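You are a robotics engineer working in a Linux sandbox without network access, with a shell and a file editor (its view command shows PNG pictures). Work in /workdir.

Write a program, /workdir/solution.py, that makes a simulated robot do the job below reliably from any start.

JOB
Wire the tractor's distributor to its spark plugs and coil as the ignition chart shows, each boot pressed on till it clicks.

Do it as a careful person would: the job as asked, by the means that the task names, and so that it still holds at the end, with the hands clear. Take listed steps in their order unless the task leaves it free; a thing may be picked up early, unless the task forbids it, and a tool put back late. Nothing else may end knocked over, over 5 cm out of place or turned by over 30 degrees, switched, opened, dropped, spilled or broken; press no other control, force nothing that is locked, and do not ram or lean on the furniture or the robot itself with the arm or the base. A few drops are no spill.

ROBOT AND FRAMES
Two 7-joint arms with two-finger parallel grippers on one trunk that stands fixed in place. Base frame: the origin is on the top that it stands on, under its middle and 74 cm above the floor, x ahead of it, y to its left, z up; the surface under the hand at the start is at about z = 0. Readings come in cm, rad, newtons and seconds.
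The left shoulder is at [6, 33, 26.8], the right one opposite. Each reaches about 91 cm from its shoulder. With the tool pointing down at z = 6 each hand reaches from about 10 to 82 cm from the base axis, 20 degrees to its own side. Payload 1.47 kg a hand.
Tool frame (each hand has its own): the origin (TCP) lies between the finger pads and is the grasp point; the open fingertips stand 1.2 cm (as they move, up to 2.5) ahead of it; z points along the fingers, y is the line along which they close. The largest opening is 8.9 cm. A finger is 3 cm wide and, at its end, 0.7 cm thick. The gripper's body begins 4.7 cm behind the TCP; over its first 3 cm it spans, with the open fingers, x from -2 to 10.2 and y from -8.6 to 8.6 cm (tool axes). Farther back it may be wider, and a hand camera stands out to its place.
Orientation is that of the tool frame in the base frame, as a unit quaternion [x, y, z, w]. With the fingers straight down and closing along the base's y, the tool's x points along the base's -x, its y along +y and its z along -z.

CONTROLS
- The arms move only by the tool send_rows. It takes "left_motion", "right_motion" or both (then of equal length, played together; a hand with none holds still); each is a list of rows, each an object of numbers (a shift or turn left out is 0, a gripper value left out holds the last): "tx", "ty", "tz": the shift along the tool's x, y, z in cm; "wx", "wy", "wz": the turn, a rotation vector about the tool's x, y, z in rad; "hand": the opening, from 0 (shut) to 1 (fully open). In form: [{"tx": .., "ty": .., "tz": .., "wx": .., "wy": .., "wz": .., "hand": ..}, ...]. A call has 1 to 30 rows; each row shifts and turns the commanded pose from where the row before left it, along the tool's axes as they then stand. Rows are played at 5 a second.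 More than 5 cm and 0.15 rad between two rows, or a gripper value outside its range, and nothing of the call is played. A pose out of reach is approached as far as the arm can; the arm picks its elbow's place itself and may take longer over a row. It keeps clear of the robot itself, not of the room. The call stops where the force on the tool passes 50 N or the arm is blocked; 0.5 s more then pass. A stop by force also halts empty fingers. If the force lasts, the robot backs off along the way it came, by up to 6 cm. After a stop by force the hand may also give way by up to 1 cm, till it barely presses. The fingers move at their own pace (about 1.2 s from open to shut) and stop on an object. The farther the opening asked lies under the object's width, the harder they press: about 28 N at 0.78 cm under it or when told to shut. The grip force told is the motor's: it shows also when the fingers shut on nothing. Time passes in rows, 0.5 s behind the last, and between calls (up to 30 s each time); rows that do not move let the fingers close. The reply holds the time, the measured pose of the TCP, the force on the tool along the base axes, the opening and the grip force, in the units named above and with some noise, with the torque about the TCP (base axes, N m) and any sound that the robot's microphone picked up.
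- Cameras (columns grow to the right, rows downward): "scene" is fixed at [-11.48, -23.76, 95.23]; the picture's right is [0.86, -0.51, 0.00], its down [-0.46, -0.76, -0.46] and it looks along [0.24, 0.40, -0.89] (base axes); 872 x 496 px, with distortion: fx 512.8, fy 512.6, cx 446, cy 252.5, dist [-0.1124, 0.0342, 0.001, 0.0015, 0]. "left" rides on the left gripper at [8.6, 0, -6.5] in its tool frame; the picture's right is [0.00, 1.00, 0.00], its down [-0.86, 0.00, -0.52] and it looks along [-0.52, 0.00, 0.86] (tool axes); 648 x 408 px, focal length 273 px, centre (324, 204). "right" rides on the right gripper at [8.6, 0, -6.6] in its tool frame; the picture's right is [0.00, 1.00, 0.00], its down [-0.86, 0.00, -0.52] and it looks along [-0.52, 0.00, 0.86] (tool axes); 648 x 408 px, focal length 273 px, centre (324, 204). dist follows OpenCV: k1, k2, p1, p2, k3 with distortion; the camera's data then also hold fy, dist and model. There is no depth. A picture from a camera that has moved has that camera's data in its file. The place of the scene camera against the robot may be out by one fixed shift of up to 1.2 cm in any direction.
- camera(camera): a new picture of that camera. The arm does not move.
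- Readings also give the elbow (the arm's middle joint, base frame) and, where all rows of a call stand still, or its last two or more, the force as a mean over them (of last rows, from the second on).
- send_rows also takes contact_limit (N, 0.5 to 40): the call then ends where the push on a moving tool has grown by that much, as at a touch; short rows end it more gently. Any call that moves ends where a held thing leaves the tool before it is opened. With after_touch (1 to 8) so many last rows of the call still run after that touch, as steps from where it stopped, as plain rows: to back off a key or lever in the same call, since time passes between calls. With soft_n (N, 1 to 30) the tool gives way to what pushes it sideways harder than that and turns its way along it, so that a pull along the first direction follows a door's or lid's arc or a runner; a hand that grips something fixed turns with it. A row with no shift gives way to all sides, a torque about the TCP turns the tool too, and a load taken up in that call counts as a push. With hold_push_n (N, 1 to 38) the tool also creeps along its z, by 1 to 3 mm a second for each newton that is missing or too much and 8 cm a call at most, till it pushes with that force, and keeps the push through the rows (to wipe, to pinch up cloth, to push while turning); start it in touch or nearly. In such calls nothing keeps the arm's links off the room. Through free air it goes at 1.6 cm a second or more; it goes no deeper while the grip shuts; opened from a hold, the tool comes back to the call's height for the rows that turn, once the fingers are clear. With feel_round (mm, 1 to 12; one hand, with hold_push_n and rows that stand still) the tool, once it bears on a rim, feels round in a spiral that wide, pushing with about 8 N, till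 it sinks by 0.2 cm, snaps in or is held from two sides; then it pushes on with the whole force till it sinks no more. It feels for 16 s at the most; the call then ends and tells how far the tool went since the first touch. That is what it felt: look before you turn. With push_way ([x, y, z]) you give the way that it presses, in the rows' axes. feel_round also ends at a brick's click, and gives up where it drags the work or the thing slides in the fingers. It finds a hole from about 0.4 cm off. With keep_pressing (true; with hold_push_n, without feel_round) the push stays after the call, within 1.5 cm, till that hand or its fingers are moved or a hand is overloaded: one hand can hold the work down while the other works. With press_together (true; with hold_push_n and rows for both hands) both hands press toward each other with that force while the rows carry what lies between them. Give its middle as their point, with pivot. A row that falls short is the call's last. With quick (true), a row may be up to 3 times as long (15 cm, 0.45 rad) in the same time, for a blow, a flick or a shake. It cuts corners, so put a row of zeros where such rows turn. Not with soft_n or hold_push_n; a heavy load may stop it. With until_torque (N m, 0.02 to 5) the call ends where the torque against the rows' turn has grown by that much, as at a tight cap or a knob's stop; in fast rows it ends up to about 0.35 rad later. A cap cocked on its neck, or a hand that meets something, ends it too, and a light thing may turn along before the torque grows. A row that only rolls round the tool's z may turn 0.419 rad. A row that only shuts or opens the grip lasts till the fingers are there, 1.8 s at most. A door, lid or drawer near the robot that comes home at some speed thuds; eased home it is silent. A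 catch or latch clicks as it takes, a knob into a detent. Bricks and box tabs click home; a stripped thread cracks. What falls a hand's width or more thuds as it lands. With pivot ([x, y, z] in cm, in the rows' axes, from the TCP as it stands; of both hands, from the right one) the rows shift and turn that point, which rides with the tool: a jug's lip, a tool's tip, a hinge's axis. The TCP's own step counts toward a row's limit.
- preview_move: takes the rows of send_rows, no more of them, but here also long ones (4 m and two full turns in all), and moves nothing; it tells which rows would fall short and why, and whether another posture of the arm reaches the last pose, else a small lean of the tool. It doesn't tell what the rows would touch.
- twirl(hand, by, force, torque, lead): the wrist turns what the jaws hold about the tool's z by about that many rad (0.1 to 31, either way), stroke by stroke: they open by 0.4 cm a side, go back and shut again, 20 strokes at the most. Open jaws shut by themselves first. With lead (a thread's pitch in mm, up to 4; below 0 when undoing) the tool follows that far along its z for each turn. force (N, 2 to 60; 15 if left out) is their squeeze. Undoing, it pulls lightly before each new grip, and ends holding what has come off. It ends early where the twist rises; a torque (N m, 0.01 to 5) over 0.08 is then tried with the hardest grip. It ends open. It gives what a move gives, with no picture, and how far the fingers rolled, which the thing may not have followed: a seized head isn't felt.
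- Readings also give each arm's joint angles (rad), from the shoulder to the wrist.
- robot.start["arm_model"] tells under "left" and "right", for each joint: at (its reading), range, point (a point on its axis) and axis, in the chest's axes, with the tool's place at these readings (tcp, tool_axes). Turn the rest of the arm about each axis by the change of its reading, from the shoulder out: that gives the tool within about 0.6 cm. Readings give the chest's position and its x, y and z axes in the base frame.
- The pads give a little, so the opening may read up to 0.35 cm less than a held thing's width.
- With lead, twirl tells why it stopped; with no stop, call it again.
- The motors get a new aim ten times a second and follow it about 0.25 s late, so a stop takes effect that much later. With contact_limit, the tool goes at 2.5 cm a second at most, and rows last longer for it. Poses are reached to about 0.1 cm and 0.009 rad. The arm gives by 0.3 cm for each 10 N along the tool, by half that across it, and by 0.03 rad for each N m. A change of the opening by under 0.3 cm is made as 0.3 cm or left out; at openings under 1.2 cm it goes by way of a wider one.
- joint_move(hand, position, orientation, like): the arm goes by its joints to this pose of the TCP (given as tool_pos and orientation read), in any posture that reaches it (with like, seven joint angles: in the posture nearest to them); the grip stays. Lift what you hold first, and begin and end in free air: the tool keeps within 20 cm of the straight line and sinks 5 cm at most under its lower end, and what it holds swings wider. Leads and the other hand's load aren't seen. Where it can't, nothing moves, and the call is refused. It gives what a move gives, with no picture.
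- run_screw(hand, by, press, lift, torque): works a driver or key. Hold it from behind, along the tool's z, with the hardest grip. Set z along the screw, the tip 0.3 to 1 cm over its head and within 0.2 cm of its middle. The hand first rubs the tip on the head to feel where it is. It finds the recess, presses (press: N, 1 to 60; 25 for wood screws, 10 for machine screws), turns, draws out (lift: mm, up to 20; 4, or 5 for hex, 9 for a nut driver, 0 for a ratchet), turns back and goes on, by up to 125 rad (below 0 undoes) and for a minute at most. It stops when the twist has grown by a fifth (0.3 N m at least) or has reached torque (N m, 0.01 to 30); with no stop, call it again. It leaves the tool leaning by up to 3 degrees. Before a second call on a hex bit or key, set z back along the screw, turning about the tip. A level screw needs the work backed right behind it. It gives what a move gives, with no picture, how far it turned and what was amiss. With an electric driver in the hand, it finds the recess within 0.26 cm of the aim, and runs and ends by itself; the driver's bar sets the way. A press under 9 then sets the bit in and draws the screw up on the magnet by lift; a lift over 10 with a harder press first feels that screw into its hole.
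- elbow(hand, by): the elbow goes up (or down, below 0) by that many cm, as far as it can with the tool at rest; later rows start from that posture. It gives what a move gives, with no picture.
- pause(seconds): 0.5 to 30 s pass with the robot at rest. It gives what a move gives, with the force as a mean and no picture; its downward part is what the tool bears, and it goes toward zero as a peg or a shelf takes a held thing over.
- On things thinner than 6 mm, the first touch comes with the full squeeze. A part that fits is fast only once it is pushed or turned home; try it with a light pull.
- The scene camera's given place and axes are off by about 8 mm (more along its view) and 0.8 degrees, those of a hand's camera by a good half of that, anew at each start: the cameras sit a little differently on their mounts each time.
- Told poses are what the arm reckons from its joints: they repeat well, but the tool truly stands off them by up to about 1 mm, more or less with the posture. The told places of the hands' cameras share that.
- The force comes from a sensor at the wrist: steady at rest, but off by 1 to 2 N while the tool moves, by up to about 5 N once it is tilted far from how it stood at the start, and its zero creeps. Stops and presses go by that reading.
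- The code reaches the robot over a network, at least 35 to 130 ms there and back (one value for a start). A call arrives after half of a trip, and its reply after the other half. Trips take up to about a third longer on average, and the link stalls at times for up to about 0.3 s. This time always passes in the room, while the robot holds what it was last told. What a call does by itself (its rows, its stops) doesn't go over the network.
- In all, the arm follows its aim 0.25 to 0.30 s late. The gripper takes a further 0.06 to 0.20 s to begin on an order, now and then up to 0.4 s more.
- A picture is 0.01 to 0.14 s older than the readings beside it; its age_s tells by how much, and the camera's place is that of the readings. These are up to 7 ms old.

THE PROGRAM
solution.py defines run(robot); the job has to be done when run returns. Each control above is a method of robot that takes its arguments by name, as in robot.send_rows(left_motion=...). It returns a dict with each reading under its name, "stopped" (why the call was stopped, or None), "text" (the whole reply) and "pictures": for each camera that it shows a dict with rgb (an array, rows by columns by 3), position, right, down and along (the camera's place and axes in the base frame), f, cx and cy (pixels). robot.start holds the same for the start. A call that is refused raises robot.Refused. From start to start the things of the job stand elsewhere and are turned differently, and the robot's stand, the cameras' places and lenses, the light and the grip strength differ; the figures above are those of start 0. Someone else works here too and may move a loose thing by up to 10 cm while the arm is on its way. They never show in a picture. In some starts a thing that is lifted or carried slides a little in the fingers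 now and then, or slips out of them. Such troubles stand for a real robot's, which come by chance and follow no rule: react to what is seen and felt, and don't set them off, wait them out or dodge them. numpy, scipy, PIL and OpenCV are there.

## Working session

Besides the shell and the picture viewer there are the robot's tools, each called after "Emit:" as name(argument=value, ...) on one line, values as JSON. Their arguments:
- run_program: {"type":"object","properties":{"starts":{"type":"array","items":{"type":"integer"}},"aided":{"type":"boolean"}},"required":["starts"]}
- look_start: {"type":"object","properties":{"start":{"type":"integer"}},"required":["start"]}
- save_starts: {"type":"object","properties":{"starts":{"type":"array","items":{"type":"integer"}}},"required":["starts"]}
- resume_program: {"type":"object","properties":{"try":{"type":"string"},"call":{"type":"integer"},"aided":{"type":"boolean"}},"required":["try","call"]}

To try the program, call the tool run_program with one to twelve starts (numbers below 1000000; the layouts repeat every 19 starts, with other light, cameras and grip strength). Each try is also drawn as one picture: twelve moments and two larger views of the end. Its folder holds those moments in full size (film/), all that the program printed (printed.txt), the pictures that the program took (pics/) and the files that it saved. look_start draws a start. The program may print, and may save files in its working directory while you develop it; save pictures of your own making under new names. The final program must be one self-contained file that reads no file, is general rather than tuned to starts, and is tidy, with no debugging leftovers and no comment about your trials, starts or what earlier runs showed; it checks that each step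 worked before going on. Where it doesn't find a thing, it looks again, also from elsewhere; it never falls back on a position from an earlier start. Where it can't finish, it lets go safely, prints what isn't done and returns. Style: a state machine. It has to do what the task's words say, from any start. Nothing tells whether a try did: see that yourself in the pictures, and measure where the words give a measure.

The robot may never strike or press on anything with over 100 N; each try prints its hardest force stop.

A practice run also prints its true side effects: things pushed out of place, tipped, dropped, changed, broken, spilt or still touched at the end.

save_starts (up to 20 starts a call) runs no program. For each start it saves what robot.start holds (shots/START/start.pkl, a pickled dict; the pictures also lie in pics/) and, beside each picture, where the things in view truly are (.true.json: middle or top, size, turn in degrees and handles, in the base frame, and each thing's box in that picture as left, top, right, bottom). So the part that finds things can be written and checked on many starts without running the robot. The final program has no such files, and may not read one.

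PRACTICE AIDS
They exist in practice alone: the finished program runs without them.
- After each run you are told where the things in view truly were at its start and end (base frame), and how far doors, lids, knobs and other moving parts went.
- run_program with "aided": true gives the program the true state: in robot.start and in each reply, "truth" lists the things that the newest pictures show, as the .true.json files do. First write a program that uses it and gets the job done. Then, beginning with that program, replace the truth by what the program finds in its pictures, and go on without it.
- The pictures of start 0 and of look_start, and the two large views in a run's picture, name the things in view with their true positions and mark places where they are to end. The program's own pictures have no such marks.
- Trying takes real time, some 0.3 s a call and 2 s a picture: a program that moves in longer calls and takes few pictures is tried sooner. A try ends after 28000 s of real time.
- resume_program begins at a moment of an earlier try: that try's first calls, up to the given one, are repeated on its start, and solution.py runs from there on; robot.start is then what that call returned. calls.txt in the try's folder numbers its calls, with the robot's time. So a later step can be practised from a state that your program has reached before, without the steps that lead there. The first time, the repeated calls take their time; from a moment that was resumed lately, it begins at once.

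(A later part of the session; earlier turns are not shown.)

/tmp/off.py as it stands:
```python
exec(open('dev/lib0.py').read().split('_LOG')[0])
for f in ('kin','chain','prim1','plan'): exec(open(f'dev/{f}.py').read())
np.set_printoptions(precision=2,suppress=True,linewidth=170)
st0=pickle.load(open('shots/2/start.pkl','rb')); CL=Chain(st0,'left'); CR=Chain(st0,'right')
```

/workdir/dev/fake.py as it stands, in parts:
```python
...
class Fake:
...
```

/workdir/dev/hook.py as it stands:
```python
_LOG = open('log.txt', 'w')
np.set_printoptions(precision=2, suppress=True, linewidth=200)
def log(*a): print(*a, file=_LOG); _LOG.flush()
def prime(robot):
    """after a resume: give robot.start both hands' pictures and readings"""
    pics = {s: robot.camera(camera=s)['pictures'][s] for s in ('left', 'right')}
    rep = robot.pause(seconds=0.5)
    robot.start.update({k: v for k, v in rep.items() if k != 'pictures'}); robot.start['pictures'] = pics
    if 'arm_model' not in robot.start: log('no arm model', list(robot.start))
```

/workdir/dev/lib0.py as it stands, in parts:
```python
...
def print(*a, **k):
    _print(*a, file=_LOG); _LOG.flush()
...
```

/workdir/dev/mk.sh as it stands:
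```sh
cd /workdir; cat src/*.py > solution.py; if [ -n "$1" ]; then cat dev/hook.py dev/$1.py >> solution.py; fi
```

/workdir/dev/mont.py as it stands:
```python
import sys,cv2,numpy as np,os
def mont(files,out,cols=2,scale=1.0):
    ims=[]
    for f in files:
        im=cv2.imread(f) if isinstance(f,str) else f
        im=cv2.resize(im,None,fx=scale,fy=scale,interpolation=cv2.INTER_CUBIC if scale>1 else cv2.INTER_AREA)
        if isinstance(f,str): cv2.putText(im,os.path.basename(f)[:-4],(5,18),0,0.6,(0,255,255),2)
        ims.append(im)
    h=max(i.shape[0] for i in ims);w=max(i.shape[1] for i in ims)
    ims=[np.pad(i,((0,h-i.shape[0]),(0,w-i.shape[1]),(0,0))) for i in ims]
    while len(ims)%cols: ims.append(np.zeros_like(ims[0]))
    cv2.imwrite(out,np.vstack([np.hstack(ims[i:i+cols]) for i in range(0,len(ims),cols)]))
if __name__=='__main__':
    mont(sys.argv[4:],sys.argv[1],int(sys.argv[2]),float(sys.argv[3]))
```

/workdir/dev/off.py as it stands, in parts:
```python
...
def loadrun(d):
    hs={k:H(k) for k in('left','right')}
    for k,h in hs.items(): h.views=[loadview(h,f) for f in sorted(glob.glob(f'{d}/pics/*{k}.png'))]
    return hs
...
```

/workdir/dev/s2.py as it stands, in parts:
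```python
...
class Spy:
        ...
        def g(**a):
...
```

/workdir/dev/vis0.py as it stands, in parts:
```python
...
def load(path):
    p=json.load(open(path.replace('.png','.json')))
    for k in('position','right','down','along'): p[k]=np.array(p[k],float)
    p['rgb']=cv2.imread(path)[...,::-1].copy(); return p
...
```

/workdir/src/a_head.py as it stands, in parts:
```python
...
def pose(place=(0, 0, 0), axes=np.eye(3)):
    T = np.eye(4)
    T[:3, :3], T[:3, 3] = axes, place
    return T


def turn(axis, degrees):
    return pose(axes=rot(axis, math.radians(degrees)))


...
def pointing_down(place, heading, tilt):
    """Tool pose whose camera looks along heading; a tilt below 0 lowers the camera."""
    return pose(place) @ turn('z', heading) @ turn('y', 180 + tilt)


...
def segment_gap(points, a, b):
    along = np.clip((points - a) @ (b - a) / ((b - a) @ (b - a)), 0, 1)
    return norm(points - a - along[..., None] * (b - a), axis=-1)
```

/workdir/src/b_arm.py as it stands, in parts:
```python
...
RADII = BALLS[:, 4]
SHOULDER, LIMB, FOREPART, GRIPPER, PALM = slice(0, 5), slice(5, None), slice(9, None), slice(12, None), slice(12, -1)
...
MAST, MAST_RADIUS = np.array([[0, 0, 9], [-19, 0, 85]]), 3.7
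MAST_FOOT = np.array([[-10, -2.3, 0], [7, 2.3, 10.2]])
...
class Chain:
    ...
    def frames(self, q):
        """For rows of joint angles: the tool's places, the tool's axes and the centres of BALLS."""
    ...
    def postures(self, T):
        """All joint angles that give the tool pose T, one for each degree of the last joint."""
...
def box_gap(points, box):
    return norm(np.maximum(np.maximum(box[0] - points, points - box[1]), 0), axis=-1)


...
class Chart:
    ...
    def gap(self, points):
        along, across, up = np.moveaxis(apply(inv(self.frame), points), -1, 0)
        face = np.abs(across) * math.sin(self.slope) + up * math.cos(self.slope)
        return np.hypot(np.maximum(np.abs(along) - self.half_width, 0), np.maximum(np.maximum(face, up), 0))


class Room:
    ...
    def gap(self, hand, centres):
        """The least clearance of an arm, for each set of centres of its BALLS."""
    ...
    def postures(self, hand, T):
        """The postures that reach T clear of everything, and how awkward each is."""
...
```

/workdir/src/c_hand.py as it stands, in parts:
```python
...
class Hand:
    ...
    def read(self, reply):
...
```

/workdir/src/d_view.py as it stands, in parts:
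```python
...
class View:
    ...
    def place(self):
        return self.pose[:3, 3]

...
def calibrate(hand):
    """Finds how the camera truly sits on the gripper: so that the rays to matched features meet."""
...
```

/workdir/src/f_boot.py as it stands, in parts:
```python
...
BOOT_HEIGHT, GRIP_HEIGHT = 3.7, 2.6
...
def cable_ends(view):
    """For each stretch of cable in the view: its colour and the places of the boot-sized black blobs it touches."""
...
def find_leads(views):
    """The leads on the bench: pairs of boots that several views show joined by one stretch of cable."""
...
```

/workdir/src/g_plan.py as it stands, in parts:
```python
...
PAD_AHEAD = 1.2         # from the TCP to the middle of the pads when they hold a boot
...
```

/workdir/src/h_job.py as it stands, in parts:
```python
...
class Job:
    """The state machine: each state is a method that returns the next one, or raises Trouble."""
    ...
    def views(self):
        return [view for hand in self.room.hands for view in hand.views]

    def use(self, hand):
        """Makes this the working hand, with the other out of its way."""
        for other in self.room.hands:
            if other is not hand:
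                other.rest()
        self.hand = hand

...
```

View /workdir/runs/030_start40/film.png

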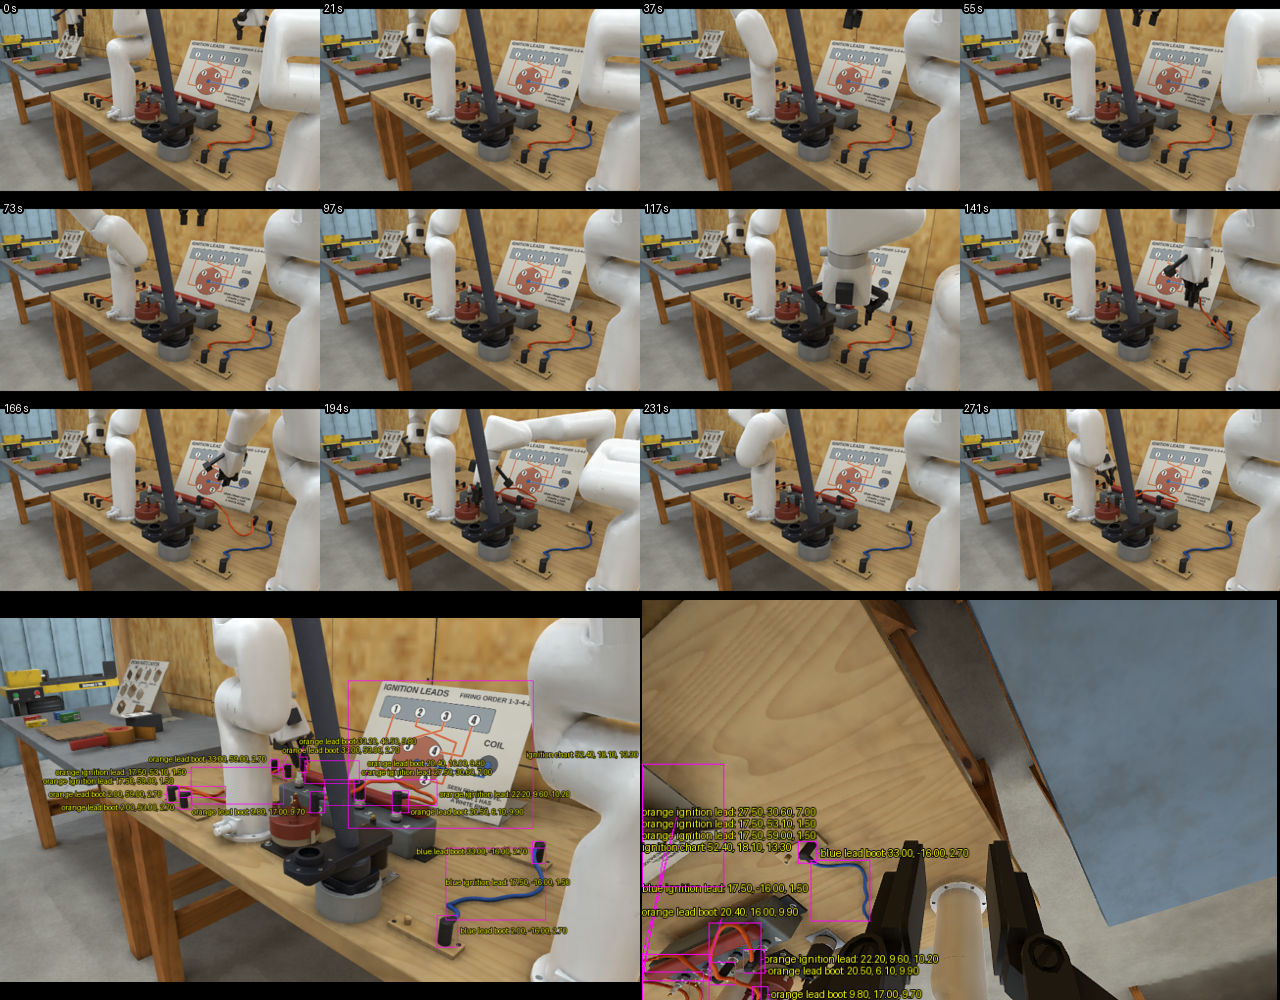

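```bash
cd /workdir && sed -n 55,66p runs/030_start43/calls.txt | cut -c1-220; ls runs/030_start40/pics | tail -8; ls runs/030_start43/pics | sed -n 55,80p | tr '\n' ' '; grep -h "held change" runs/030_*/log.txt | cut -c1-140
```

```text
55 73.5 s joint_move
56 76.7 s joint_move
57 78.2 s send_rows
58 79.3 s joint_move
59 79.4 s camera
60 80.2 s send_rows
61 82.1 s send_rows
62 83.5 s send_rows
63 85.9 s send_rows
64 86.7 s send_rows
65 88.1 s joint_move
66 89.7 s joint_move
233_left.json
233_left.png
235_left.json
235_left.png
243_left.json
243_left.png
248_left.json
248_left.png
090_right.json 090_right.png 095_right.json 095_right.png 101_right.json 101_right.png 108_right.json 108_right.png 124_right.json 124_right.png 128_right.json 128_right.png 131_right.json 131_right.png 136_right.json 136_right.png 141_right.json 141_right.png 150_right.json 150_right.png 167_right.json 167_right.png 174_left.json 174_left.png 176_left.json 176_left.png      held change [-0.   -0.11 -0.89] [-0. -1.  2.] centre [  1.95 -10.17   4.89] true ([2.0, -10.1, 4.8], 1.0, 13)
     held change [-0.01 -0.01 -0.01] [-0. -1.  1.] centre [20.53  6.07 14.3 ] true ([20.6, 6.0, 14.2], -54.0, 3)
     held change [-0.02  0.03 -0.03] [ 0.  3. -1.] centre [ 33.23 -10.34   5.95] true ([33.1, -10.4, 5.9], 179.0, 13)
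     held change [-0.02  0.03 -0.02] [0. 2. 3.] centre [ 9.78 16.91 14.08] true ([9.7, 16.9, 14.0], -60.0, 1)
     held change [-0.02 -0.    0.05] [ 0. -1. -1.] centre [ 2.   46.96  5.83] true ([2.0, 47.0, 5.7], 0.0, 1)
     held change [-0.01 -0.02  0.07] [-0.  3. -0.] centre [20.31 15.81 14.37] true ([20.4, 15.9, 14.2], 67.0, 3)
     held change [-0.   -0.02  0.04] [-0.  0. -2.] centre [33.23 46.44  5.88] true ([33.2, 46.6, 5.8], -103.0, 8)
     held change [-0.01 -0.02  0.04] [-0. -0. -1.] centre [ 9.85 22.96 14.2 ] true ([9.8, 23.0, 14.1], 60.0, 0)
     held change [-0.01 -0.   -0.03] [ 0. -1. -1.] centre [ 2.07 52.95  5.81] true ([2.0, 53.0, 5.7], 0.0, 1)
     held change [-0.02 -0.01 -0.02] [ 0.  2. -0.] centre [20.23 24.82 14.27] true ([20.3, 24.9, 14.1], 65.0, 4)
     held change [-0.02 -0.02 -0.05] [ 0. -0.  0.] centre [33.15 52.61  6.01] true ([33.2, 52.8, 5.9], -111.0, 12)
     held change [-0.01 -0.01 -0.01] [-0.  1. -0.] centre [ 4.76 17.1  14.13] true ([4.7, 17.2, 14.0], -30.0, 0)
     held change [-0.02 -0.01  0.02] [ 0. -0. -1.] centre [ 1.98 58.94  5.83] true ([2.0, 59.0, 5.7], 0.0, 1)
     held change [-0.01 -0.02  0.02] [ 0.  2. -1.] centre [20.38 33.76 14.46] true ([20.4, 33.8, 14.3], 62.0, 4)
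     held change [-0.02 -0.04 -0.1 ] [-0.  2. -3.] centre [33.15 58.79  6.01] true ([33.3, 58.9, 5.9], -129.0, 11)
     held change [-0.    0.   -0.12] [-0. -0. -0.] centre [ 4.71 22.87 13.93] true ([4.6, 22.8, 13.8], 31.0, 1)
     held change [-0.    0.05 -0.06] [ 0.  1. -1.] centre [  1.91 -16.12   5.7 ] true ([2.0, -16.1, 5.7], 0.0, 1)
     held change [ 0.    0.05 -0.05] [ 0.  1. -6.] centre [ 9.39  2.55 15.62] true ([9.5, 2.6, 15.6], -36.0, 1)
     held change [-0.01  0.02 -0.05] [0. 2. 1.] centre [ 33.32 -16.11   5.95] true ([33.2, -16.0, 6.0], 140.0, 12)
     held change [0.   0.03 0.22] [ 0.  1. -3.] centre [ 6.94 19.38 14.32] true ([7.0, 19.3, 14.3], -89.0, 2)
     held change [ 0.    0.05 -0.54] [ 0. -0.  2.] centre [ 1.99 -9.94  5.13] true ([2.0, -10.0, 5.1], 0.0, 13)
     held change [-0.02  0.05 -0.55] [ 0. -1.  2.] centre [20.48  6.35 13.66] true ([20.5, 6.2, 13.7], -52.0, 1)
     held change [0.01 0.01 0.01] [-0.  1. -0.] centre [20.45  6.31 14.25] true ([20.5, 6.2, 14.2], -54.0, 2)
     held change [-0.   -0.07  0.07] [-0.  1. -1.] centre [ 33.28 -10.17   5.82] true ([33.2, -10.2, 5.8], 179.0, 13)
     held change [ 0.   -0.06  0.07] [-0.  2.  3.] centre [ 9.91 17.23 14.25] true ([9.8, 17.1, 14.3], -63.0, 0)
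     held change [-0.    0.09 -0.02] [ 0. -2.  3.] centre [ 2.21 47.35  5.88] true ([2.1, 47.2, 5.7], -1.0, 2)
     held change [-0.01  0.07 -0.03] [ 0. -2.  4.] centre [20.36 16.17 14.28] true ([20.3, 16.0, 14.1], 67.0, 2)
     held change [0.01 0.07 0.01] [ 0. -9. 19.] centre [33.33 46.58  6.06] true ([33.2, 46.5, 5.8], -98.0, 8)
     held change [-0.01 -0.04 -0.49] [-0.  5.  5.] centre [ 2.08 -9.98  5.07] true ([1.9, -10.0, 5.0], 0.0, 14)
     held change [-0.   -0.04 -0.45] [-0.  4.  7.] centre [20.69  6.09 13.76] true ([20.5, 6.2, 13.6], -51.0, 3)
     held change [-0.03 -0.02  0.05] [-0.  6.  4.] centre [ 33.31 -10.29   5.8 ] true ([33.2, -10.3, 5.9], 177.0, 14)
     held change [-0.03 -0.01  0.06] [0. 5. 3.] centre [ 9.96 16.99 14.06] true ([9.9, 16.9, 14.1], -60.0, 0)
     held change [-0.01  0.02  0.04] [ 0. -1.  0.] centre [ 2.13 46.98  5.74] true ([2.0, 47.0, 5.6], 0.0, 0)
     held change [-0.02  0.02  0.03] [-0. -1. -0.] centre [20.44 15.88 14.27] true ([20.4, 15.9, 14.2], 67.0, 0)
     held change [ 0.06 -0.01  0.08] [-0. -1.  2.] centre [33.38 46.46  5.91] true ([33.3, 46.4, 5.8], -102.0, 6)
     held change [ 0.05 -0.01  0.07] [-0. -0. -0.] centre [10.   23.03 14.13] true ([9.9, 23.1, 14.0], 58.0, 2)
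     held change [-0.    0.01  0.06] [-0. -1.  1.] centre [ 2.06 53.01  5.8 ] true ([2.0, 53.0, 5.7], 0.0, 0)
     held change [-0.01  0.01  0.07] [-0. -1. -0.] centre [20.5  24.95 14.29] true ([20.4, 25.0, 14.1], 65.0, 1)
     held change [-0.01 -0.01 -0.03] [-0.  3. -2.] centre [33.44 52.78  5.94] true ([33.4, 52.7, 5.9], -109.0, 9)
     held change [ 0.02 -0.02 -0.02] [-0.  5.  6.] centre [ 5.   17.24 13.94] true ([4.9, 17.2, 13.9], -29.0, 3)
     held change [-0.    0.03  0.06] [ 0. -2. -0.] centre [ 2.08 59.03  5.79] true ([2.0, 59.0, 5.7], 0.0, 1)
     held change [-0.    0.03  0.05] [ 0. -2. -0.] centre [20.43 33.9  14.31] true ([20.4, 33.9, 14.2], 63.0, 1)
     held change [ 0.03 -0.01  0.04] [-0. -3. -7.] centre [33.27 58.96  6.02] true ([33.3, 58.9, 5.9], -130.0, 10)
     held change [-0.01  0.    0.05] [ 0. -0.  0.] centre [ 4.82 22.95 13.98] true ([4.8, 23.0, 13.9], 46.0, 1)
     held change [-0.02 -0.02  0.09] [-0.  3. -3.] centre [  2.18 -15.97   5.81] true ([2.0, -15.9, 5.7], 0.0, 0)
     held change [-0.01 -0.02  0.1 ] [-0.  3. -1.] centre [ 9.52  2.67 15.54] true ([9.4, 2.7, 15.5], -38.0, 0)
     held change [-0.02 -0.02 -0.04] [-0.  6.  6.] centre [ 33.36 -16.03   5.86] true ([33.3, -16.0, 5.9], 140.0, 13)
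     held change [-0.04 -0.01 -0.04] [-0.  4. -2.] centre [ 7.06 19.55 13.95] true ([7.0, 19.5, 14.0], -90.0, 0)
     held change [-0.   -0.05 -0.62] [-0.  0.  1.] centre [  1.9  -10.19   5.03] true ([2.0, -10.1, 5.0], -1.0, 13)
     held change [ 0.01 -0.   -0.02] [-0. -0.  1.] centre [20.45  6.11 14.31] true ([20.5, 6.2, 14.2], -53.0, 2)
     held change [-0.    0.   -0.05] [-0.  1. -2.] centre [ 33.09 -10.33   5.82] true ([33.1, -10.3, 5.8], 178.0, 14)
     held change [ 0.03  0.01 -0.05] [-0.  3.  0.] centre [ 9.7  16.94 13.96] true ([9.8, 17.0, 14.0], -62.0, 1)
     held change [-0.02 -0.02 -0.12] [ 0. -0.  0.] centre [ 1.95 46.96  5.72] true ([2.0, 47.0, 5.7], 0.0, 0)
     held change [-0.   -0.01 -0.11] [ 0. -0. -0.] centre [20.26 16.02 14.14] true ([20.3, 16.0, 14.1], 68.0, 0)
     held change [ 0.02  0.   -0.12] [-0. -0. -3.] centre [33.08 46.37  5.93] true ([33.2, 46.5, 5.8], -99.0, 6)
     held change [ 0.02 -0.   -0.14] [ 0. -1. -3.] centre [ 9.77 23.16 14.  ] true ([9.8, 23.1, 13.9], 62.0, 1)
     held change [ 0.02 -0.02 -0.18] [ 0. -2.  1.] centre [ 1.89 53.03  5.8 ] true ([2.0, 53.0, 5.7], 1.0, 0)
     held change [ 0.02 -0.01 -0.18] [ 0. -2.  0.] centre [20.27 25.02 14.07] true ([20.3, 25.1, 14.0], 66.0, 1)
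     held change [-0.03 -0.   -0.06] [ 0.  1. -0.] centre [33.2  52.77  6.  ] true ([33.2, 52.9, 5.9], -112.0, 12)
     held change [-0.04 -0.01 -0.08] [ 0.  0. -0.] centre [ 4.78 17.17 14.06] true ([4.8, 17.3, 14.0], -30.0, 1)
     held change [0.02 0.02 0.02] [ 0. -1. -2.] centre [ 1.73 58.89  5.76] true ([2.0, 59.0, 5.8], 1.0, 1)
     held change [0.01 0.   0.01] [ 0. -2. -1.] centre [20.29 33.74 14.45] true ([20.4, 33.9, 14.5], 61.0, 1)
     held change [-0.01 -0.03 -0.06] [-0.  1.  0.] centre [32.98 58.76  6.08] true ([33.2, 58.9, 6.0], -129.0, 13)
     held change [-0.   -0.   -0.07] [-0.  0. -0.] centre [ 4.72 22.95 13.91] true ([4.6, 22.8, 13.9], 31.0, 1)
     held change [0.03 0.02 0.01] [ 0. -1. -3.] centre [  1.83 -16.11   5.63] true ([2.0, -16.0, 5.7], 0.0, 1)
     held change [0.03 0.02 0.01] [ 0. -1.  7.] centre [ 9.24  2.71 15.42] true ([9.3, 2.7, 15.5], -38.0, 1)
     held change [ 0.02 -0.01 -0.03] [-0.  0.  2.] centre [ 33.24 -16.15   5.96] true ([33.2, -16.0, 5.9], 140.0, 13)
     held change [ 0.02  0.01 -0.02] [ 0.  0. -2.] centre [ 6.96 19.49 14.15] true ([7.0, 19.5, 14.2], -91.0, 1)
```

```bash
cd /workdir && cat dev/off.py dev/fake.py /tmp/t9.py; grep -n "plan " runs/030_start*/log.txt | cut -c1-150
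```

```text
import sys,glob,json,pickle,time
for f in sorted(glob.glob('/workdir/src/*.py')): exec(compile(open(f).read(),f,'exec'))
sys.path.insert(0,'/workdir/dev')
from mont import mont
np.set_printoptions(precision=2,suppress=True,linewidth=190)
class H:
    def __init__(s,side): s.side=side; s.correction=np.eye(4); s.views=[]
def loadview(h,f):
    p=json.load(open(f.replace('.png','.json'))); p['rgb']=cv2.imread(f)[...,::-1]; v=View(h,p); v.name=f.split('/')[-1][:-4]; return v
def loadrun(d):
    hs={k:H(k) for k in('left','right')}
    for k,h in hs.items(): h.views=[loadview(h,f) for f in sorted(glob.glob(f'{d}/pics/*{k}.png'))]
    return hs
TIPS=dict(T1=(4.38,22.62,9.8),T3=(9.62,22.62,9.8),T4=(9.62,17.38,9.8),T2=(4.38,17.38,9.8),TC=(7,20,9.8),CO=(9,3,11.3),P1=(20.2,33.5,10.05),P2=(20.2,24.5,10.05),P3=(20.2,15.5,10.05),P4=(20.2,6.5,10.05))
TT=np.array(list(TIPS.values()))
S23=[24,27,36,31,26,29,32,33,35,39]
import pickle,sys,time,numpy as np
src=open('/workdir/solution.py').read().replace("_LOG = open('log.txt', 'w')","import sys; _LOG=sys.stdout")
exec(src)
class Fake:
    class Refused(Exception): pass
    def __init__(s,n=2):
        s.start=pickle.load(open(f'/workdir/shots/{n}/start.pkl','rb')); s.rep=dict(s.start); s.ch={k:Chain(s.start,k) for k in('left','right')}; s.t=0; s.n=0
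    def put(s,side,q):
        T=s.ch[side].tool(q); s.t+=np.abs(q-np.array(s.rep[side+'_joint angles'])).max()/0.4; s.n+=1
        s.rep[side+'_joint angles']=q; s.rep[side+'_tool_pos']=T[:3,3]; s.rep[side+'_orientation']=Rotation.from_matrix(T[:3,:3]).as_quat(); return s.rep
    def joint_move(s,hand,position,orientation,like): return s.put(hand,np.array(like))
    def send_rows(s,**k):
        side='left' if 'left_motion' in k else 'right'; q=np.array(s.rep[side+'_joint angles']); T=s.ch[side].tool(q)
        for r in k[side+'_motion']:
            T=T@nudge(np.array([r.get(a,0) for a in('tx','ty','tz','wx','wy','wz')])); Q=s.ch[side].postures(T); q=Q[norm(Q-q,axis=1).argmin()]
        return s.put(side,q)
    def camera(s,camera): return s.start
exec(open('/workdir/dev/fake.py').read())
import sys
def chart(x,y,yaw): return Chart(pose((x,y,13.3))@turn('z',yaw)@pose((0,5.7,14.2)),21.5,math.radians(60))
TI=dict(T1=(4.38,22.62,9.8),T3=(9.62,22.62,9.8),T4=(9.62,17.38,9.8),T2=(4.38,17.38,9.8),TC=(7,20,9.8),CO=(9,3,11.3),P1=(20.2,33.5,10.05),P2=(20.2,24.5,10.05),P3=(20.2,15.5,10.05),P4=(20.2,6.5,10.05))
for ch in [(39.9,16.2,-93),(50.9,32.2,-88),(49.2,10,-97)][:int(sys.argv[1])]:
    f=Fake(2); job=Job(f); room=job.room; room.chart=chart(*ch); room.floor=16.3
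    T={k:Terminal(k,np.array(v)) for k,v in TI.items()}
    room.posts=[(T[k].tip,7,9.5) for k in('P1','P2','P3','P4')]+[(T['TC'].tip,5,11.6),(T['CO'].tip,2.5,13.1)]
    for y,a,b,yaw in [(-10,'P4','T4',175),(47,'P3','T3',-98),(53,'P2','T2',-115),(59,'P1','T1',-130),(-16,'CO','TC',143)]:
        A,B=Task('o',np.array([1.5,y,2.7]),T[a]),Task('o',np.array([33.4,y,2.7]),T[b]); A.mate,B.mate=B,A
        for t,boot in((A,pose((1.5,y,0.8))),(B,pose((33.5,y,0.9))@turn('z',yaw)@turn('y',-12))):
            job.use(room.hands[y<0]); h=job.hand; h.rise(); t0=time.time(); n0=f.n; s0=f.t
            h.look=lambda: type('V',(),dict(place=(h.tool@h.mount)[:3,3]))
            h.look_round(t.place,16,2); t1=time.time()
            p=plan_task(t,boot,h,list(T.values()))
            if p is None: print(t.terminal.name,'NONE'); t.terminal.boot=t.terminal.seat(0); continue
            t2=time.time(); h.travel(p.approach[0]); n1=f.n; s1=f.t; h.follow(p.approach[1:]); h.follow(p.carry)
            P,Rr,_=h.chain.frames(p.carry); psi=np.degrees(np.unwrap(np.arctan2(-Rr[:,1,0],-Rr[:,0,0])))
            print(t.terminal.name,'toward' if p.grip[0,0]>0 else 'away  ','tilt %3.0f'%np.degrees(np.arccos(-p.grip[2,2])),'outlet %4.0f'%bearing(p.seat[:,0]),'psi %4.0f..%4.0f'%(psi[0],psi[-1]),'mid',P[len(P)//2].round(0),'q',p.carry[-1],'| look %.1fs plan %.1fs'%(t1-t0,t2-t1),'hops',n1-n0,f.n-n1,'%.0fs'%(s1-s0))
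            t.terminal.boot=p.seat
runs/030_start21/log.txt:21:     plan right away tilt 0 lean 15 outlet -51 psi -0..-51 mid [19. -7. 16.]
runs/030_start21/log.txt:25:#95 t=129 replan plug 4
runs/030_start21/log.txt:26:     plan right away tilt 1 lean 0 outlet -51 psi 0..-54 mid [19. -7. 17.]
runs/030_start21/log.txt:41:     plan right toward tilt 15 lean 0 outlet -60 psi -0..120 mid [20.  5. 19.]
runs/030_start21/log.txt:58:     plan left away tilt 0 lean 0 outlet 67 psi -1..67 mid [29. 39. 16.]
runs/030_start21/log.txt:77:     plan left away tilt 25 lean 0 outlet 60 psi -101..-300 mid [27. 25. 19.]
runs/030_start21/log.txt:95:     plan left away tilt 0 lean 0 outlet 65 psi -1..65 mid [25. 41. 16.]
runs/030_start21/log.txt:113:     plan left away tilt 0 lean 0 outlet -30 psi -112..-30 mid [26. 22. 19.]
runs/030_start21/log.txt:132:     plan left away tilt 0 lean 0 outlet 63 psi -0..63 mid [21. 47. 16.]
runs/030_start21/log.txt:150:     plan left away tilt 25 lean 0 outlet 31 psi -129..-329 mid [28. 28. 19.]
runs/030_start21/log.txt:169:     plan right toward tilt 0 lean 0 outlet -38 psi 180..142 mid [11. -3. 18.]
runs/030_start21/log.txt:186:     plan right toward tilt 25 lean 0 outlet -90 psi -40..90 mid [17.  6. 19.]
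runs/030_start40/log.txt:22:     plan right away tilt 0 lean 15 outlet -52 psi 1..-52 mid [19. -7. 16.]
runs/030_start40/log.txt:28:#104 t=143 replan plug 4
runs/030_start40/log.txt:29:     plan right away tilt 1 lean 0 outlet -52 psi -52..-54 mid [20.  7. 17.]
runs/030_start40/log.txt:44:     plan right toward tilt 15 lean 0 outlet -60 psi -1..120 mid [20.  5. 19.]
runs/030_start40/log.txt:61:     plan left away tilt 0 lean 0 outlet 67 psi -2..67 mid [29. 39. 16.]
runs/030_start40/log.txt:79:     plan left away tilt 25 lean 0 outlet 60 psi -100..-300 mid [26. 26. 19.]
runs/030_start40/log.txt:83:#216 t=271 replan tower 3
runs/030_start40/log.txt:85:#216 t=271 replan tower 3
runs/030_start43/log.txt:19:     plan right toward tilt 0 lean 15 outlet -51 psi 180..129 mid [16. -4. 16.]
runs/030_start43/log.txt:29:     plan right toward tilt 0 lean 15 outlet -51 psi 180..129 mid [16. -4. 16.]
runs/030_start43/log.txt:47:     plan right toward tilt 25 lean 0 outlet -60 psi -3..120 mid [16.  2. 19.]
runs/030_start43/log.txt:67:     plan left away tilt 0 lean 0 outlet 67 psi -2..67 mid [29. 39. 16.]
runs/030_start43/log.txt:86:     plan left away tilt 15 lean 0 outlet 59 psi -102..59 mid [25. 25. 19.]
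runs/030_start43/log.txt:104:     plan left away tilt 0 lean 0 outlet 65 psi -1..65 mid [25. 41. 16.]
runs/030_start43/log.txt:122:     plan left toward tilt 15 lean 0 outlet -30 psi 70..150 mid [19. 28. 19.]
runs/030_start43/log.txt:140:     plan left away tilt 0 lean 0 outlet 63 psi -2..63 mid [21. 47. 16.]
runs/030_start43/log.txt:158:     plan left away tilt 25 lean 0 outlet 45 psi -130..-315 mid [25. 32. 19.]
runs/030_start43/log.txt:176:     plan right toward tilt 0 lean 0 outlet -38 psi 180..142 mid [11. -3. 17.]
runs/030_start43/log.txt:194:     plan right toward tilt 25 lean 0 outlet -90 psi -40..90 mid [17.  6. 19.]
runs/030_start45/log.txt:19:     plan right away tilt 0 lean 15 outlet -52 psi -0..-52 mid [19. -7. 16.]
runs/030_start45/log.txt:23:#66 t=86 replan plug 4
runs/030_start45/log.txt:24:     plan right away tilt 0 lean 0 outlet -52 psi -0..-52 mid [19. -7. 17.]
runs/030_start45/log.txt:39:     plan right toward tilt 15 lean 0 outlet -60 psi -1..120 mid [20.  5. 19.]
runs/030_start45/log.txt:57:     plan left away tilt 0 lean 0 outlet 68 psi -2..68 mid [29. 39. 16.]
runs/030_start45/log.txt:76:     plan left away tilt 25 lean 0 outlet 60 psi -100..-300 mid [26. 26. 19.]
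runs/030_start45/log.txt:94:     plan left away tilt 0 lean 0 outlet 65 psi -2..65 mid [25. 41. 16.]
runs/030_start45/log.txt:112:     plan left away tilt 0 lean 0 outlet -30 psi -113..-30 mid [26. 22. 19.]
runs/030_start45/log.txt:130:     plan left toward tilt 15 lean 0 outlet 63 psi -179..-117 mid [18. 45. 16.]
runs/030_start45/log.txt:148:     plan left away tilt 25 lean 0 outlet 30 psi -129..-330 mid [24. 31. 19.]
runs/030_start45/log.txt:166:     plan right toward tilt 0 lean 0 outlet -38 psi 179..142 mid [11. -3. 17.]
runs/030_start45/log.txt:184:     plan right toward tilt 25 lean 0 outlet -90 psi -40..90 mid [17.  6. 19.]
```

```bash
cd /workdir && python3 - <<'E'
import cv2,numpy as np
ims=[cv2.imread('runs/030_start40/pics/%s_left.png'%n) for n in ('243','248')]
ims=[cv2.resize(im[180:400,224:424],None,fx=3,fy=3,interpolation=cv2.INTER_CUBIC) for im in ims]
im=np.hstack(ims); im=(255*(im/255.)**0.6).astype(np.uint8)
cv2.imwrite('v/a.png',im)
E
```

```text
(no output)
```

View /workdir/v/a.png

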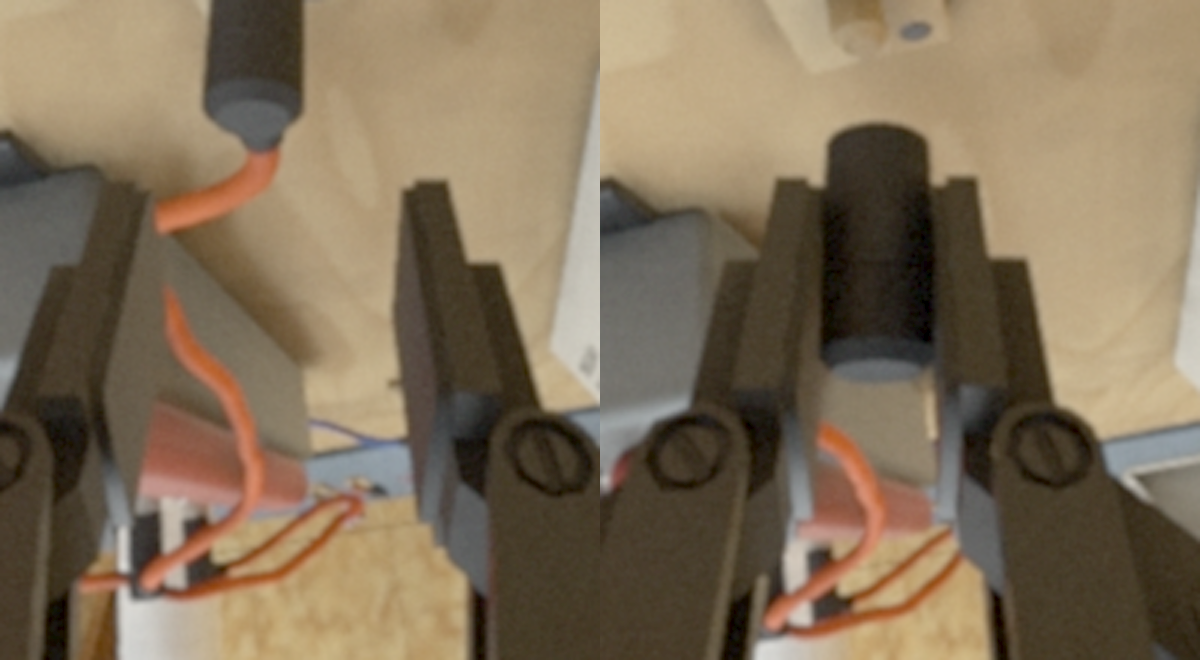

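```bash
cd /workdir && sh dev/mk.sh s0 && cat > /tmp/t20.py <<'E'
exec(open('/workdir/dev/fake.py').read())
f=Fake(2); job=Job(f); room=job.room; room.floor=16.3
h=room.hands[1]; job.use(h)
for y in (-10,-16):
  for side in (0,180):
    for tilt in (0,-15,-25):
        grip = pointing_down((0, 0, GRIP_HEIGHT), side, tilt) @ pose((0, 0, -PAD_AHEAD))
        for ang in (0,5,10,15):
            T=pose((0, 0, 1)) @ turn('x', ang) @ pose((0, 0, -1))
            P=pose((1.5,y,0.8))@T@grip
            q=h.chain.postures(P)
            if not len(q): print(y,side,tilt,ang,'none'); continue
            c=h.chain.frames(q)[2]; g=room.gap(h,c); i=g.argmax()
            limb=c[i,LIMB]
            m=(segment_gap(limb,*MAST)-MAST_RADIUS-RADII[LIMB]); ft=box_gap(limb,MAST_FOOT)-RADII[LIMB]
            qq,cc=room.postures(h,P)
            print(y,side,tilt,ang,'gap %.1f'%g[i],'mast %.1f (%d) foot %.1f (%d)'%(m.min(),m.argmin()+5,ft.min(),ft.argmin()+5),'cost',cc.min(initial=99).round(2),qq[cc.argmin()] if len(qq) else '')
E
python3 /tmp/t20.py
```

```text
-10 0 0 0 gap 0.0 mast 0.0 (16) foot 1.2 (16) cost 99.0 
-10 0 0 5 gap 0.7 mast 0.7 (16) foot 1.9 (16) cost 3.31 [ 0.31  0.36  1.75  2.73  2.32 -0.55  2.78]
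-10 0 0 10 gap 1.4 mast 1.4 (16) foot 2.6 (16) cost 0.86 [-0.31  0.14  2.32  2.76  2.63 -0.36  2.47]
-10 0 0 15 gap 2.2 mast 2.2 (16) foot 3.4 (16) cost 0.36 [ 2.31 -0.18 -0.2   2.86  2.49 -0.28  2.73]
-10 0 -15 0 gap -0.2 mast -0.2 (16) foot 1.2 (16) cost 99.0 
-10 0 -15 5 gap 0.5 mast 0.5 (16) foot 1.9 (16) cost 5.22 [ 1.78  0.15  0.45  2.61  2.53 -0.59  2.78]
-10 0 -15 10 gap 1.2 mast 1.2 (16) foot 2.6 (16) cost 1.15 [-0.26 -0.11  2.54  2.67  2.59 -0.49  2.8 ]
-10 0 -15 15 gap 1.9 mast 1.9 (16) foot 3.3 (16) cost 0.51 [-2.   -0.15 -1.81  2.83  2.09 -0.6  -2.8 ]
-10 0 -25 0 gap -0.1 mast -0.1 (16) foot 1.2 (16) cost 99.0 
-10 0 -25 5 gap 0.5 mast 0.5 (16) foot 1.8 (16) cost 4.8 [-0.35  0.35  2.37  2.92 -0.92  0.89 -0.31]
-10 0 -25 10 gap 1.2 mast 1.2 (16) foot 2.5 (16) cost 1.19 [-0.15 -0.32  2.5   2.56  2.7  -0.58  2.8 ]
-10 0 -25 15 gap 1.9 mast 1.9 (16) foot 3.2 (16) cost 0.56 [-1.06 -0.25 -2.68  2.7   2.2  -0.71 -2.8 ]
-10 180 0 0 gap 0.0 mast 0.0 (17) foot 1.2 (17) cost 99.0 
-10 180 0 5 gap 0.7 mast 0.7 (17) foot 1.9 (17) cost 3.31 [ 0.31  0.36  1.75  2.73  2.32 -0.55 -0.36]
-10 180 0 10 gap 1.4 mast 1.4 (17) foot 2.6 (17) cost 0.86 [-0.31  0.14  2.32  2.76  2.63 -0.36 -0.67]
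-10 180 0 15 gap 2.2 mast 2.2 (17) foot 3.4 (17) cost 0.36 [ 2.31 -0.18 -0.2   2.86  2.49 -0.28 -0.41]
-10 180 -15 0 gap 0.6 mast 0.6 (17) foot 1.2 (17) cost 4.22 [ 1.2   0.12  0.15  2.6  -2.66 -0.53 -2.23]
-10 180 -15 5 gap 1.2 mast 1.2 (17) foot 1.9 (17) cost 1.08 [ 0.95  0.05  0.33  2.7  -2.53 -0.47 -2.43]
-10 180 -15 10 gap 1.9 mast 1.9 (17) foot 2.6 (17) cost 0.52 [ 1.63 -0.03 -0.45  2.82 -2.33 -0.41 -2.75]
-10 180 -15 15 gap 2.6 mast 2.6 (17) foot 3.3 (17) cost 0.17 [ 2.23 -0.17 -1.12  2.9  -2.37 -0.28 -2.8 ]
-10 180 -25 0 gap 1.1 mast 1.1 (17) foot 1.2 (17) cost 1.33 [ 1.11  0.22  0.03  2.61 -2.44 -0.63 -2.64]
-10 180 -25 5 gap 1.7 mast 1.7 (17) foot 1.8 (17) cost 0.69 [ 0.79  0.18  0.28  2.7  -2.38 -0.56 -2.8 ]
-10 180 -25 10 gap 2.2 mast 2.2 (17) foot 2.5 (17) cost 0.37 [ 2.31  0.44 -1.34  2.88 -1.81 -0.92  2.82]
-10 180 -25 15 gap 2.9 mast 2.9 (17) foot 3.2 (17) cost 0.09 [ 0.91  0.09 -0.06  2.93 -1.97 -0.55  2.8 ]
-16 0 0 0 gap 3.7 mast 5.1 (9) foot 7.2 (16) cost 0.2 [-2.88  0.56 -1.91  2.87 -2.25 -0.69  0.67]
-16 0 0 5 gap 3.9 mast 3.9 (11) foot 7.9 (16) cost 0.01 [ 2.5  -0.21 -0.47  2.85  2.81 -0.42  2.33]
-16 0 0 10 gap 1.9 mast 6.3 (11) foot 8.6 (16) cost 0.78 [ 2.13 -0.27 -0.05  2.92  2.85 -0.35  2.35]
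-16 0 0 15 gap -0.1 mast 8.1 (16) foot 9.4 (16) cost 99.0 
-16 0 -15 0 gap 5.8 mast 5.8 (11) foot 7.2 (16) cost 0.0 [ 1.65  0.09  0.64  2.7   2.69 -0.6   2.7 ]
-16 0 -15 5 gap 5.2 mast 6.5 (16) foot 7.9 (16) cost 0.0 [-2.77  0.05 -1.15  2.76  2.74 -0.53  2.73]
-16 0 -15 10 gap 3.6 mast 7.2 (16) foot 8.6 (16) cost 0.0 [-2.14  0.14 -1.69  2.81  2.77 -0.47  2.8 ]
-16 0 -15 15 gap 3.6 mast 7.9 (16) foot 9.3 (16) cost 0.03 [ 2.66 -0.04  0.05  2.93  2.39 -0.51 -2.84]
-16 0 -25 0 gap 4.2 mast 5.8 (10) foot 7.2 (16) cost 0.02 [ 2.49  0.23 -0.07  2.61  2.71 -0.69  2.8 ]
-16 0 -25 5 gap 4.2 mast 4.4 (10) foot 7.8 (16) cost 0.02 [-0.08 -0.24  2.54  2.65  2.79 -0.62  2.8 ]
-16 0 -25 10 gap 4.2 mast 7.1 (11) foot 8.5 (16) cost 0.01 [-1.32 -0.24 -2.29  2.78  2.33 -0.74 -2.8 ]
-16 0 -25 15 gap 4.1 mast 7.8 (16) foot 9.2 (16) cost 0.05 [-0.96 -0.19 -2.54  2.82  2.33 -0.69 -2.66]
-16 180 0 0 gap 3.7 mast 5.1 (9) foot 7.2 (17) cost 0.1 [-2.83 -0.68 -1.26  2.9   2.13 -0.78 -0.03]
-16 180 0 5 gap 3.9 mast 3.9 (11) foot 7.9 (17) cost 0.01 [ 2.5  -0.21 -0.47  2.85  2.81 -0.42 -0.81]
-16 180 0 10 gap 1.9 mast 6.3 (11) foot 8.6 (17) cost 0.78 [ 2.13 -0.27 -0.05  2.92  2.85 -0.35 -0.79]
-16 180 0 15 gap -0.1 mast 8.1 (17) foot 9.4 (17) cost 99.0 
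-16 180 -15 0 gap 4.7 mast 6.2 (17) foot 7.2 (17) cost 0.0 [-1.33  0.04  2.59  2.81 -2.65 -0.5  -2.33]
-16 180 -15 5 gap 3.5 mast 6.9 (17) foot 7.9 (17) cost 0.0 [ 1.4  -0.12 -0.24  2.91 -2.55 -0.45 -2.54]
-16 180 -15 10 gap 1.7 mast 7.6 (17) foot 8.6 (17) cost 0.75 [-1.49  0.22  2.58  2.98 -2.58 -0.37 -2.59]
-16 180 -15 15 gap -0.5 mast 8.3 (17) foot 9.3 (17) cost 99.0 
-16 180 -25 0 gap 4.2 mast 6.5 (17) foot 7.2 (17) cost 0.01 [ 0.92  0.1   0.07  2.81 -2.47 -0.59 -2.78]
-16 180 -25 5 gap 2.9 mast 7.1 (17) foot 7.8 (17) cost 0.19 [ 2.78 -0.28 -1.76  2.83 -2.8  -0.44 -2.45]
-16 180 -25 10 gap 2.4 mast 7.8 (17) foot 8.5 (17) cost 0.95 [ 2.53 -0.26 -1.67  2.91 -2.66 -0.4  -2.77]
-16 180 -25 15 gap -0.4 mast 8.4 (17) foot 9.2 (17) cost 99.0 
```

```bash
cd /workdir && cat > /tmp/t21.py <<'E'
exec(open('/workdir/dev/off.py').read())
hs=loadrun(sys.argv[1])
for k in hs:
    hs[k].views=hs[k].views[:40]
vs=sorted(hs['left'].views+hs['right'].views,key=lambda v:int(v.name[:3]))
vs=[v for v in vs if int(v.name[:3])>2][:int(sys.argv[2])]
for k,h in hs.items():
    h.views=[v for v in vs if v.hand is h]; calibrate(h)
for v in vs:
    print(v.name, v.place.round(0), [(c[0],[e[:2].round(0).tolist() for e in ends]) for c,ends in cable_ends(v) if len(ends)])
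for l in find_leads(vs): print(l)
E
head -12 runs/030_start40/log.txt; python3 /tmp/t21.py runs/030_start40 14
```

```text
#0 t=0 survey 
   #15 DEVIATED [ 0.17 -0.03  0.25  1.65 -0.04  1.45  0.11] [ 0.34 -0.03  0.09  1.65 -0.04  1.45  0.11]
   #16 DEVIATED [-0.24 -0.01  0.06  1.71  0.09  1.81  0.33] [ 0.03 -0.01 -0.2   1.71  0.1   1.81  0.33]
   TROUBLE the five leads are not found
#31 t=37 survey 
#61 t=75 study 
      plug 4 [20.2   6.63  9.96]
      tower 4 [ 9.57 17.52  9.85]
      plug 3 [20.18 15.61  9.98]
      tower 3 [ 9.6  22.71  9.82]
      plug 2 [20.18 24.58 10.09]
      tower 2 [ 4.33 17.5   9.8 ]
006_right [ 22. -25.  44.] [('o', [[33.0, -10.0], [2.0, -10.0]]), ('b', [[33.0, -16.0], [2.0, -16.0]])]
008_right [ 28. -13.  43.] [('o', [[33.0, -10.0], [2.0, -10.0]]), ('b', [[2.0, -16.0]])]
010_right [34.  2. 43.] [('o', [[33.0, -10.0], [2.0, -10.0]]), ('b', [[33.0, -16.0], [2.0, -16.0]])]
013_right [22. 17. 44.] [('o', [[2.0, -9.0], [33.0, -10.0]]), ('b', [[2.0, -15.0], [33.0, -16.0]])]
015_right [24. 31. 45.] [('o', [[33.0, -9.0]])]
023_left [22. 66. 46.] [('o', [[1.0, 59.0], [34.0, 59.0]]), ('o', [[2.0, 53.0], [34.0, 53.0]]), ('o', [[33.0, 47.0], [2.0, 47.0]])]
025_left [29. 54. 45.] [('o', [[1.0, 59.0]]), ('o', [[33.0, 53.0], [1.0, 53.0]]), ('o', [[33.0, 47.0], [1.0, 47.0]])]
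027_left [35. 38. 46.] [('o', [[33.0, 59.0]]), ('o', [[33.0, 53.0], [1.0, 53.0]]), ('o', [[33.0, 47.0], [1.0, 47.0]])]
030_left [22. 22. 46.] [('o', [[28.0, 18.0]]), ('o', [[34.0, 47.0], [2.0, 47.0]]), ('o', [[34.0, 53.0]]), ('o', [[34.0, 59.0]])]
032_left [24.  9. 47.] [('o', [[34.0, 47.0]])]
034_left [35. 12. 45.] [('o', [[33.0, -10.0], [1.0, -10.0]]), ('o', [[33.0, 47.0]]), ('o', [[33.0, 54.0]]), ('b', [[33.0, -16.0]])]
037_left [25. -6. 43.] [('o', [[1.0, -10.0]]), ('o', [[28.0, 13.0]]), ('o', [[28.0, 13.0]]), ('o', [[28.0, 13.0]]), ('o', [[10.0, 19.0]]), ('o', [[10.0, 19.0]])]
042_right [ 25. -29.  44.] [('o', [[33.0, -10.0], [2.0, -10.0]]), ('b', [[33.0, -16.0], [2.0, -16.0]])]
045_right [ 31. -17.  43.] [('o', [[33.0, -10.0], [2.0, -10.0]]), ('b', [[33.0, -16.0], [2.0, -16.0]])]
Lead(colour='orange', ends=[array([ 1.7 , -9.89,  2.7 ]), array([33.24, -9.91,  2.7 ])])
Lead(colour='orange', ends=[array([ 1.42, 47.18,  2.7 ]), array([33.43, 47.1 ,  2.7 ])])
Lead(colour='orange', ends=[array([ 1.35, 53.15,  2.7 ]), array([33.37, 53.07,  2.7 ])])
Lead(colour='blue', ends=[array([  1.74, -15.93,   2.7 ]), array([ 33.26, -15.9 ,   2.7 ])])
```

```bash
cd /workdir && grep -n "DEVIATED\|REFUSED" runs/030_start*/log.txt | cut -c1-190; ls runs/030_start43 ; sed -n 62,72p runs/030_start43/calls.txt; python3 - <<'E'
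import json,glob
for f in sorted(glob.glob('runs/030_start43/pics/0[6-9]*.json'))[:8]:
    print(f, json.load(open(f)).keys())
    break
E
```

```text
runs/030_start21/log.txt:2:   #13 DEVIATED [ 0.22 -0.03  0.19  1.65 -0.02  1.46  0.1 ] [ 0.42 -0.03 -0.01  1.65 -0.02  1.46  0.1 ]
runs/030_start21/log.txt:60:   #162 DEVIATED [ 0.81  0.03 -2.68  2.27 -2.78 -1.28 -2.3 ] [ 0.44  0.05 -2.33  2.27 -2.76 -1.29 -2.33]
runs/030_start21/log.txt:129:   #302 DEVIATED [ 1.66 -0.41 -1.    2.31  2.86 -1.16  1.68] [ 1.81 -0.53 -1.04  2.32  2.76 -1.2   1.83]
runs/030_start21/log.txt:155:   #353 DEVIATED [-0.22  0.01 -0.4   2.15  0.06  1.42  0.11] [-0.38  0.01 -0.24  2.15  0.06  1.42  0.11]
runs/030_start21/log.txt:188:   #421 DEVIATED [ 0.37 -0.02  0.4   2.29  2.82 -0.78  1.72] [-0.01 -0.03  0.78  2.29  2.84 -0.78  1.7 ]
runs/030_start40/log.txt:2:   #15 DEVIATED [ 0.17 -0.03  0.25  1.65 -0.04  1.45  0.11] [ 0.34 -0.03  0.09  1.65 -0.04  1.45  0.11]
runs/030_start40/log.txt:3:   #16 DEVIATED [-0.24 -0.01  0.06  1.71  0.09  1.81  0.33] [ 0.03 -0.01 -0.2   1.71  0.1   1.81  0.33]
runs/030_start43/log.txt:2:   #13 DEVIATED [ 0.21 -0.04  0.19  1.66 -0.02  1.45  0.1 ] [ 0.42 -0.04 -0.01  1.66 -0.03  1.45  0.1 ]
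runs/030_start43/log.txt:26:   #69 DEVIATED [-0.34  1.06  2.52  1.75  2.85 -1.14 -0.75] [ 1.07 -0.82 -0.22  2.24  0.99  1.56  1.33]
runs/030_start43/log.txt:49:   #111 DEVIATED [-1.73  0.13  2.6   2.37  2.76 -0.57  1.25] [-1.55  0.15  2.44  2.37  2.7  -0.58  1.31]
runs/030_start43/log.txt:50:   #113 DEVIATED [-1.8  -0.04  2.64  2.44  2.8  -0.34  1.25] [-1.52 -0.05  2.34  2.44  2.87 -0.33  1.17]
runs/030_start43/log.txt:69:   #153 DEVIATED [ 0.75  0.03 -2.63  2.26 -2.75 -1.29 -2.35] [ 0.44  0.05 -2.33  2.27 -2.73 -1.29 -2.37]
runs/030_start45/log.txt:2:   #14 DEVIATED [ 0.22 -0.04  0.19  1.66 -0.02  1.45  0.1 ] [ 0.43 -0.04 -0.02  1.66 -0.02  1.45  0.1 ]
runs/030_start45/log.txt:59:   #137 DEVIATED [ 0.75  0.03 -2.64  2.26 -2.75 -1.29 -2.35] [ 0.4   0.05 -2.3   2.27 -2.74 -1.29 -2.37]
calls.txt
film
film.png
log.txt
pics
printed.txt
solution.py
62 83.5 s send_rows
63 85.9 s send_rows
64 86.7 s send_rows
65 88.1 s joint_move
66 89.7 s joint_move
67 89.7 s camera
68 91.4 s joint_move
69 98.3 s joint_move
70 100.5 s joint_move
71 102.5 s joint_move
72 104.1 s joint_move
runs/030_start43/pics/061_right.json dict_keys(['position', 'right', 'down', 'along', 'f', 'cx', 'cy', 'age_s'])
```

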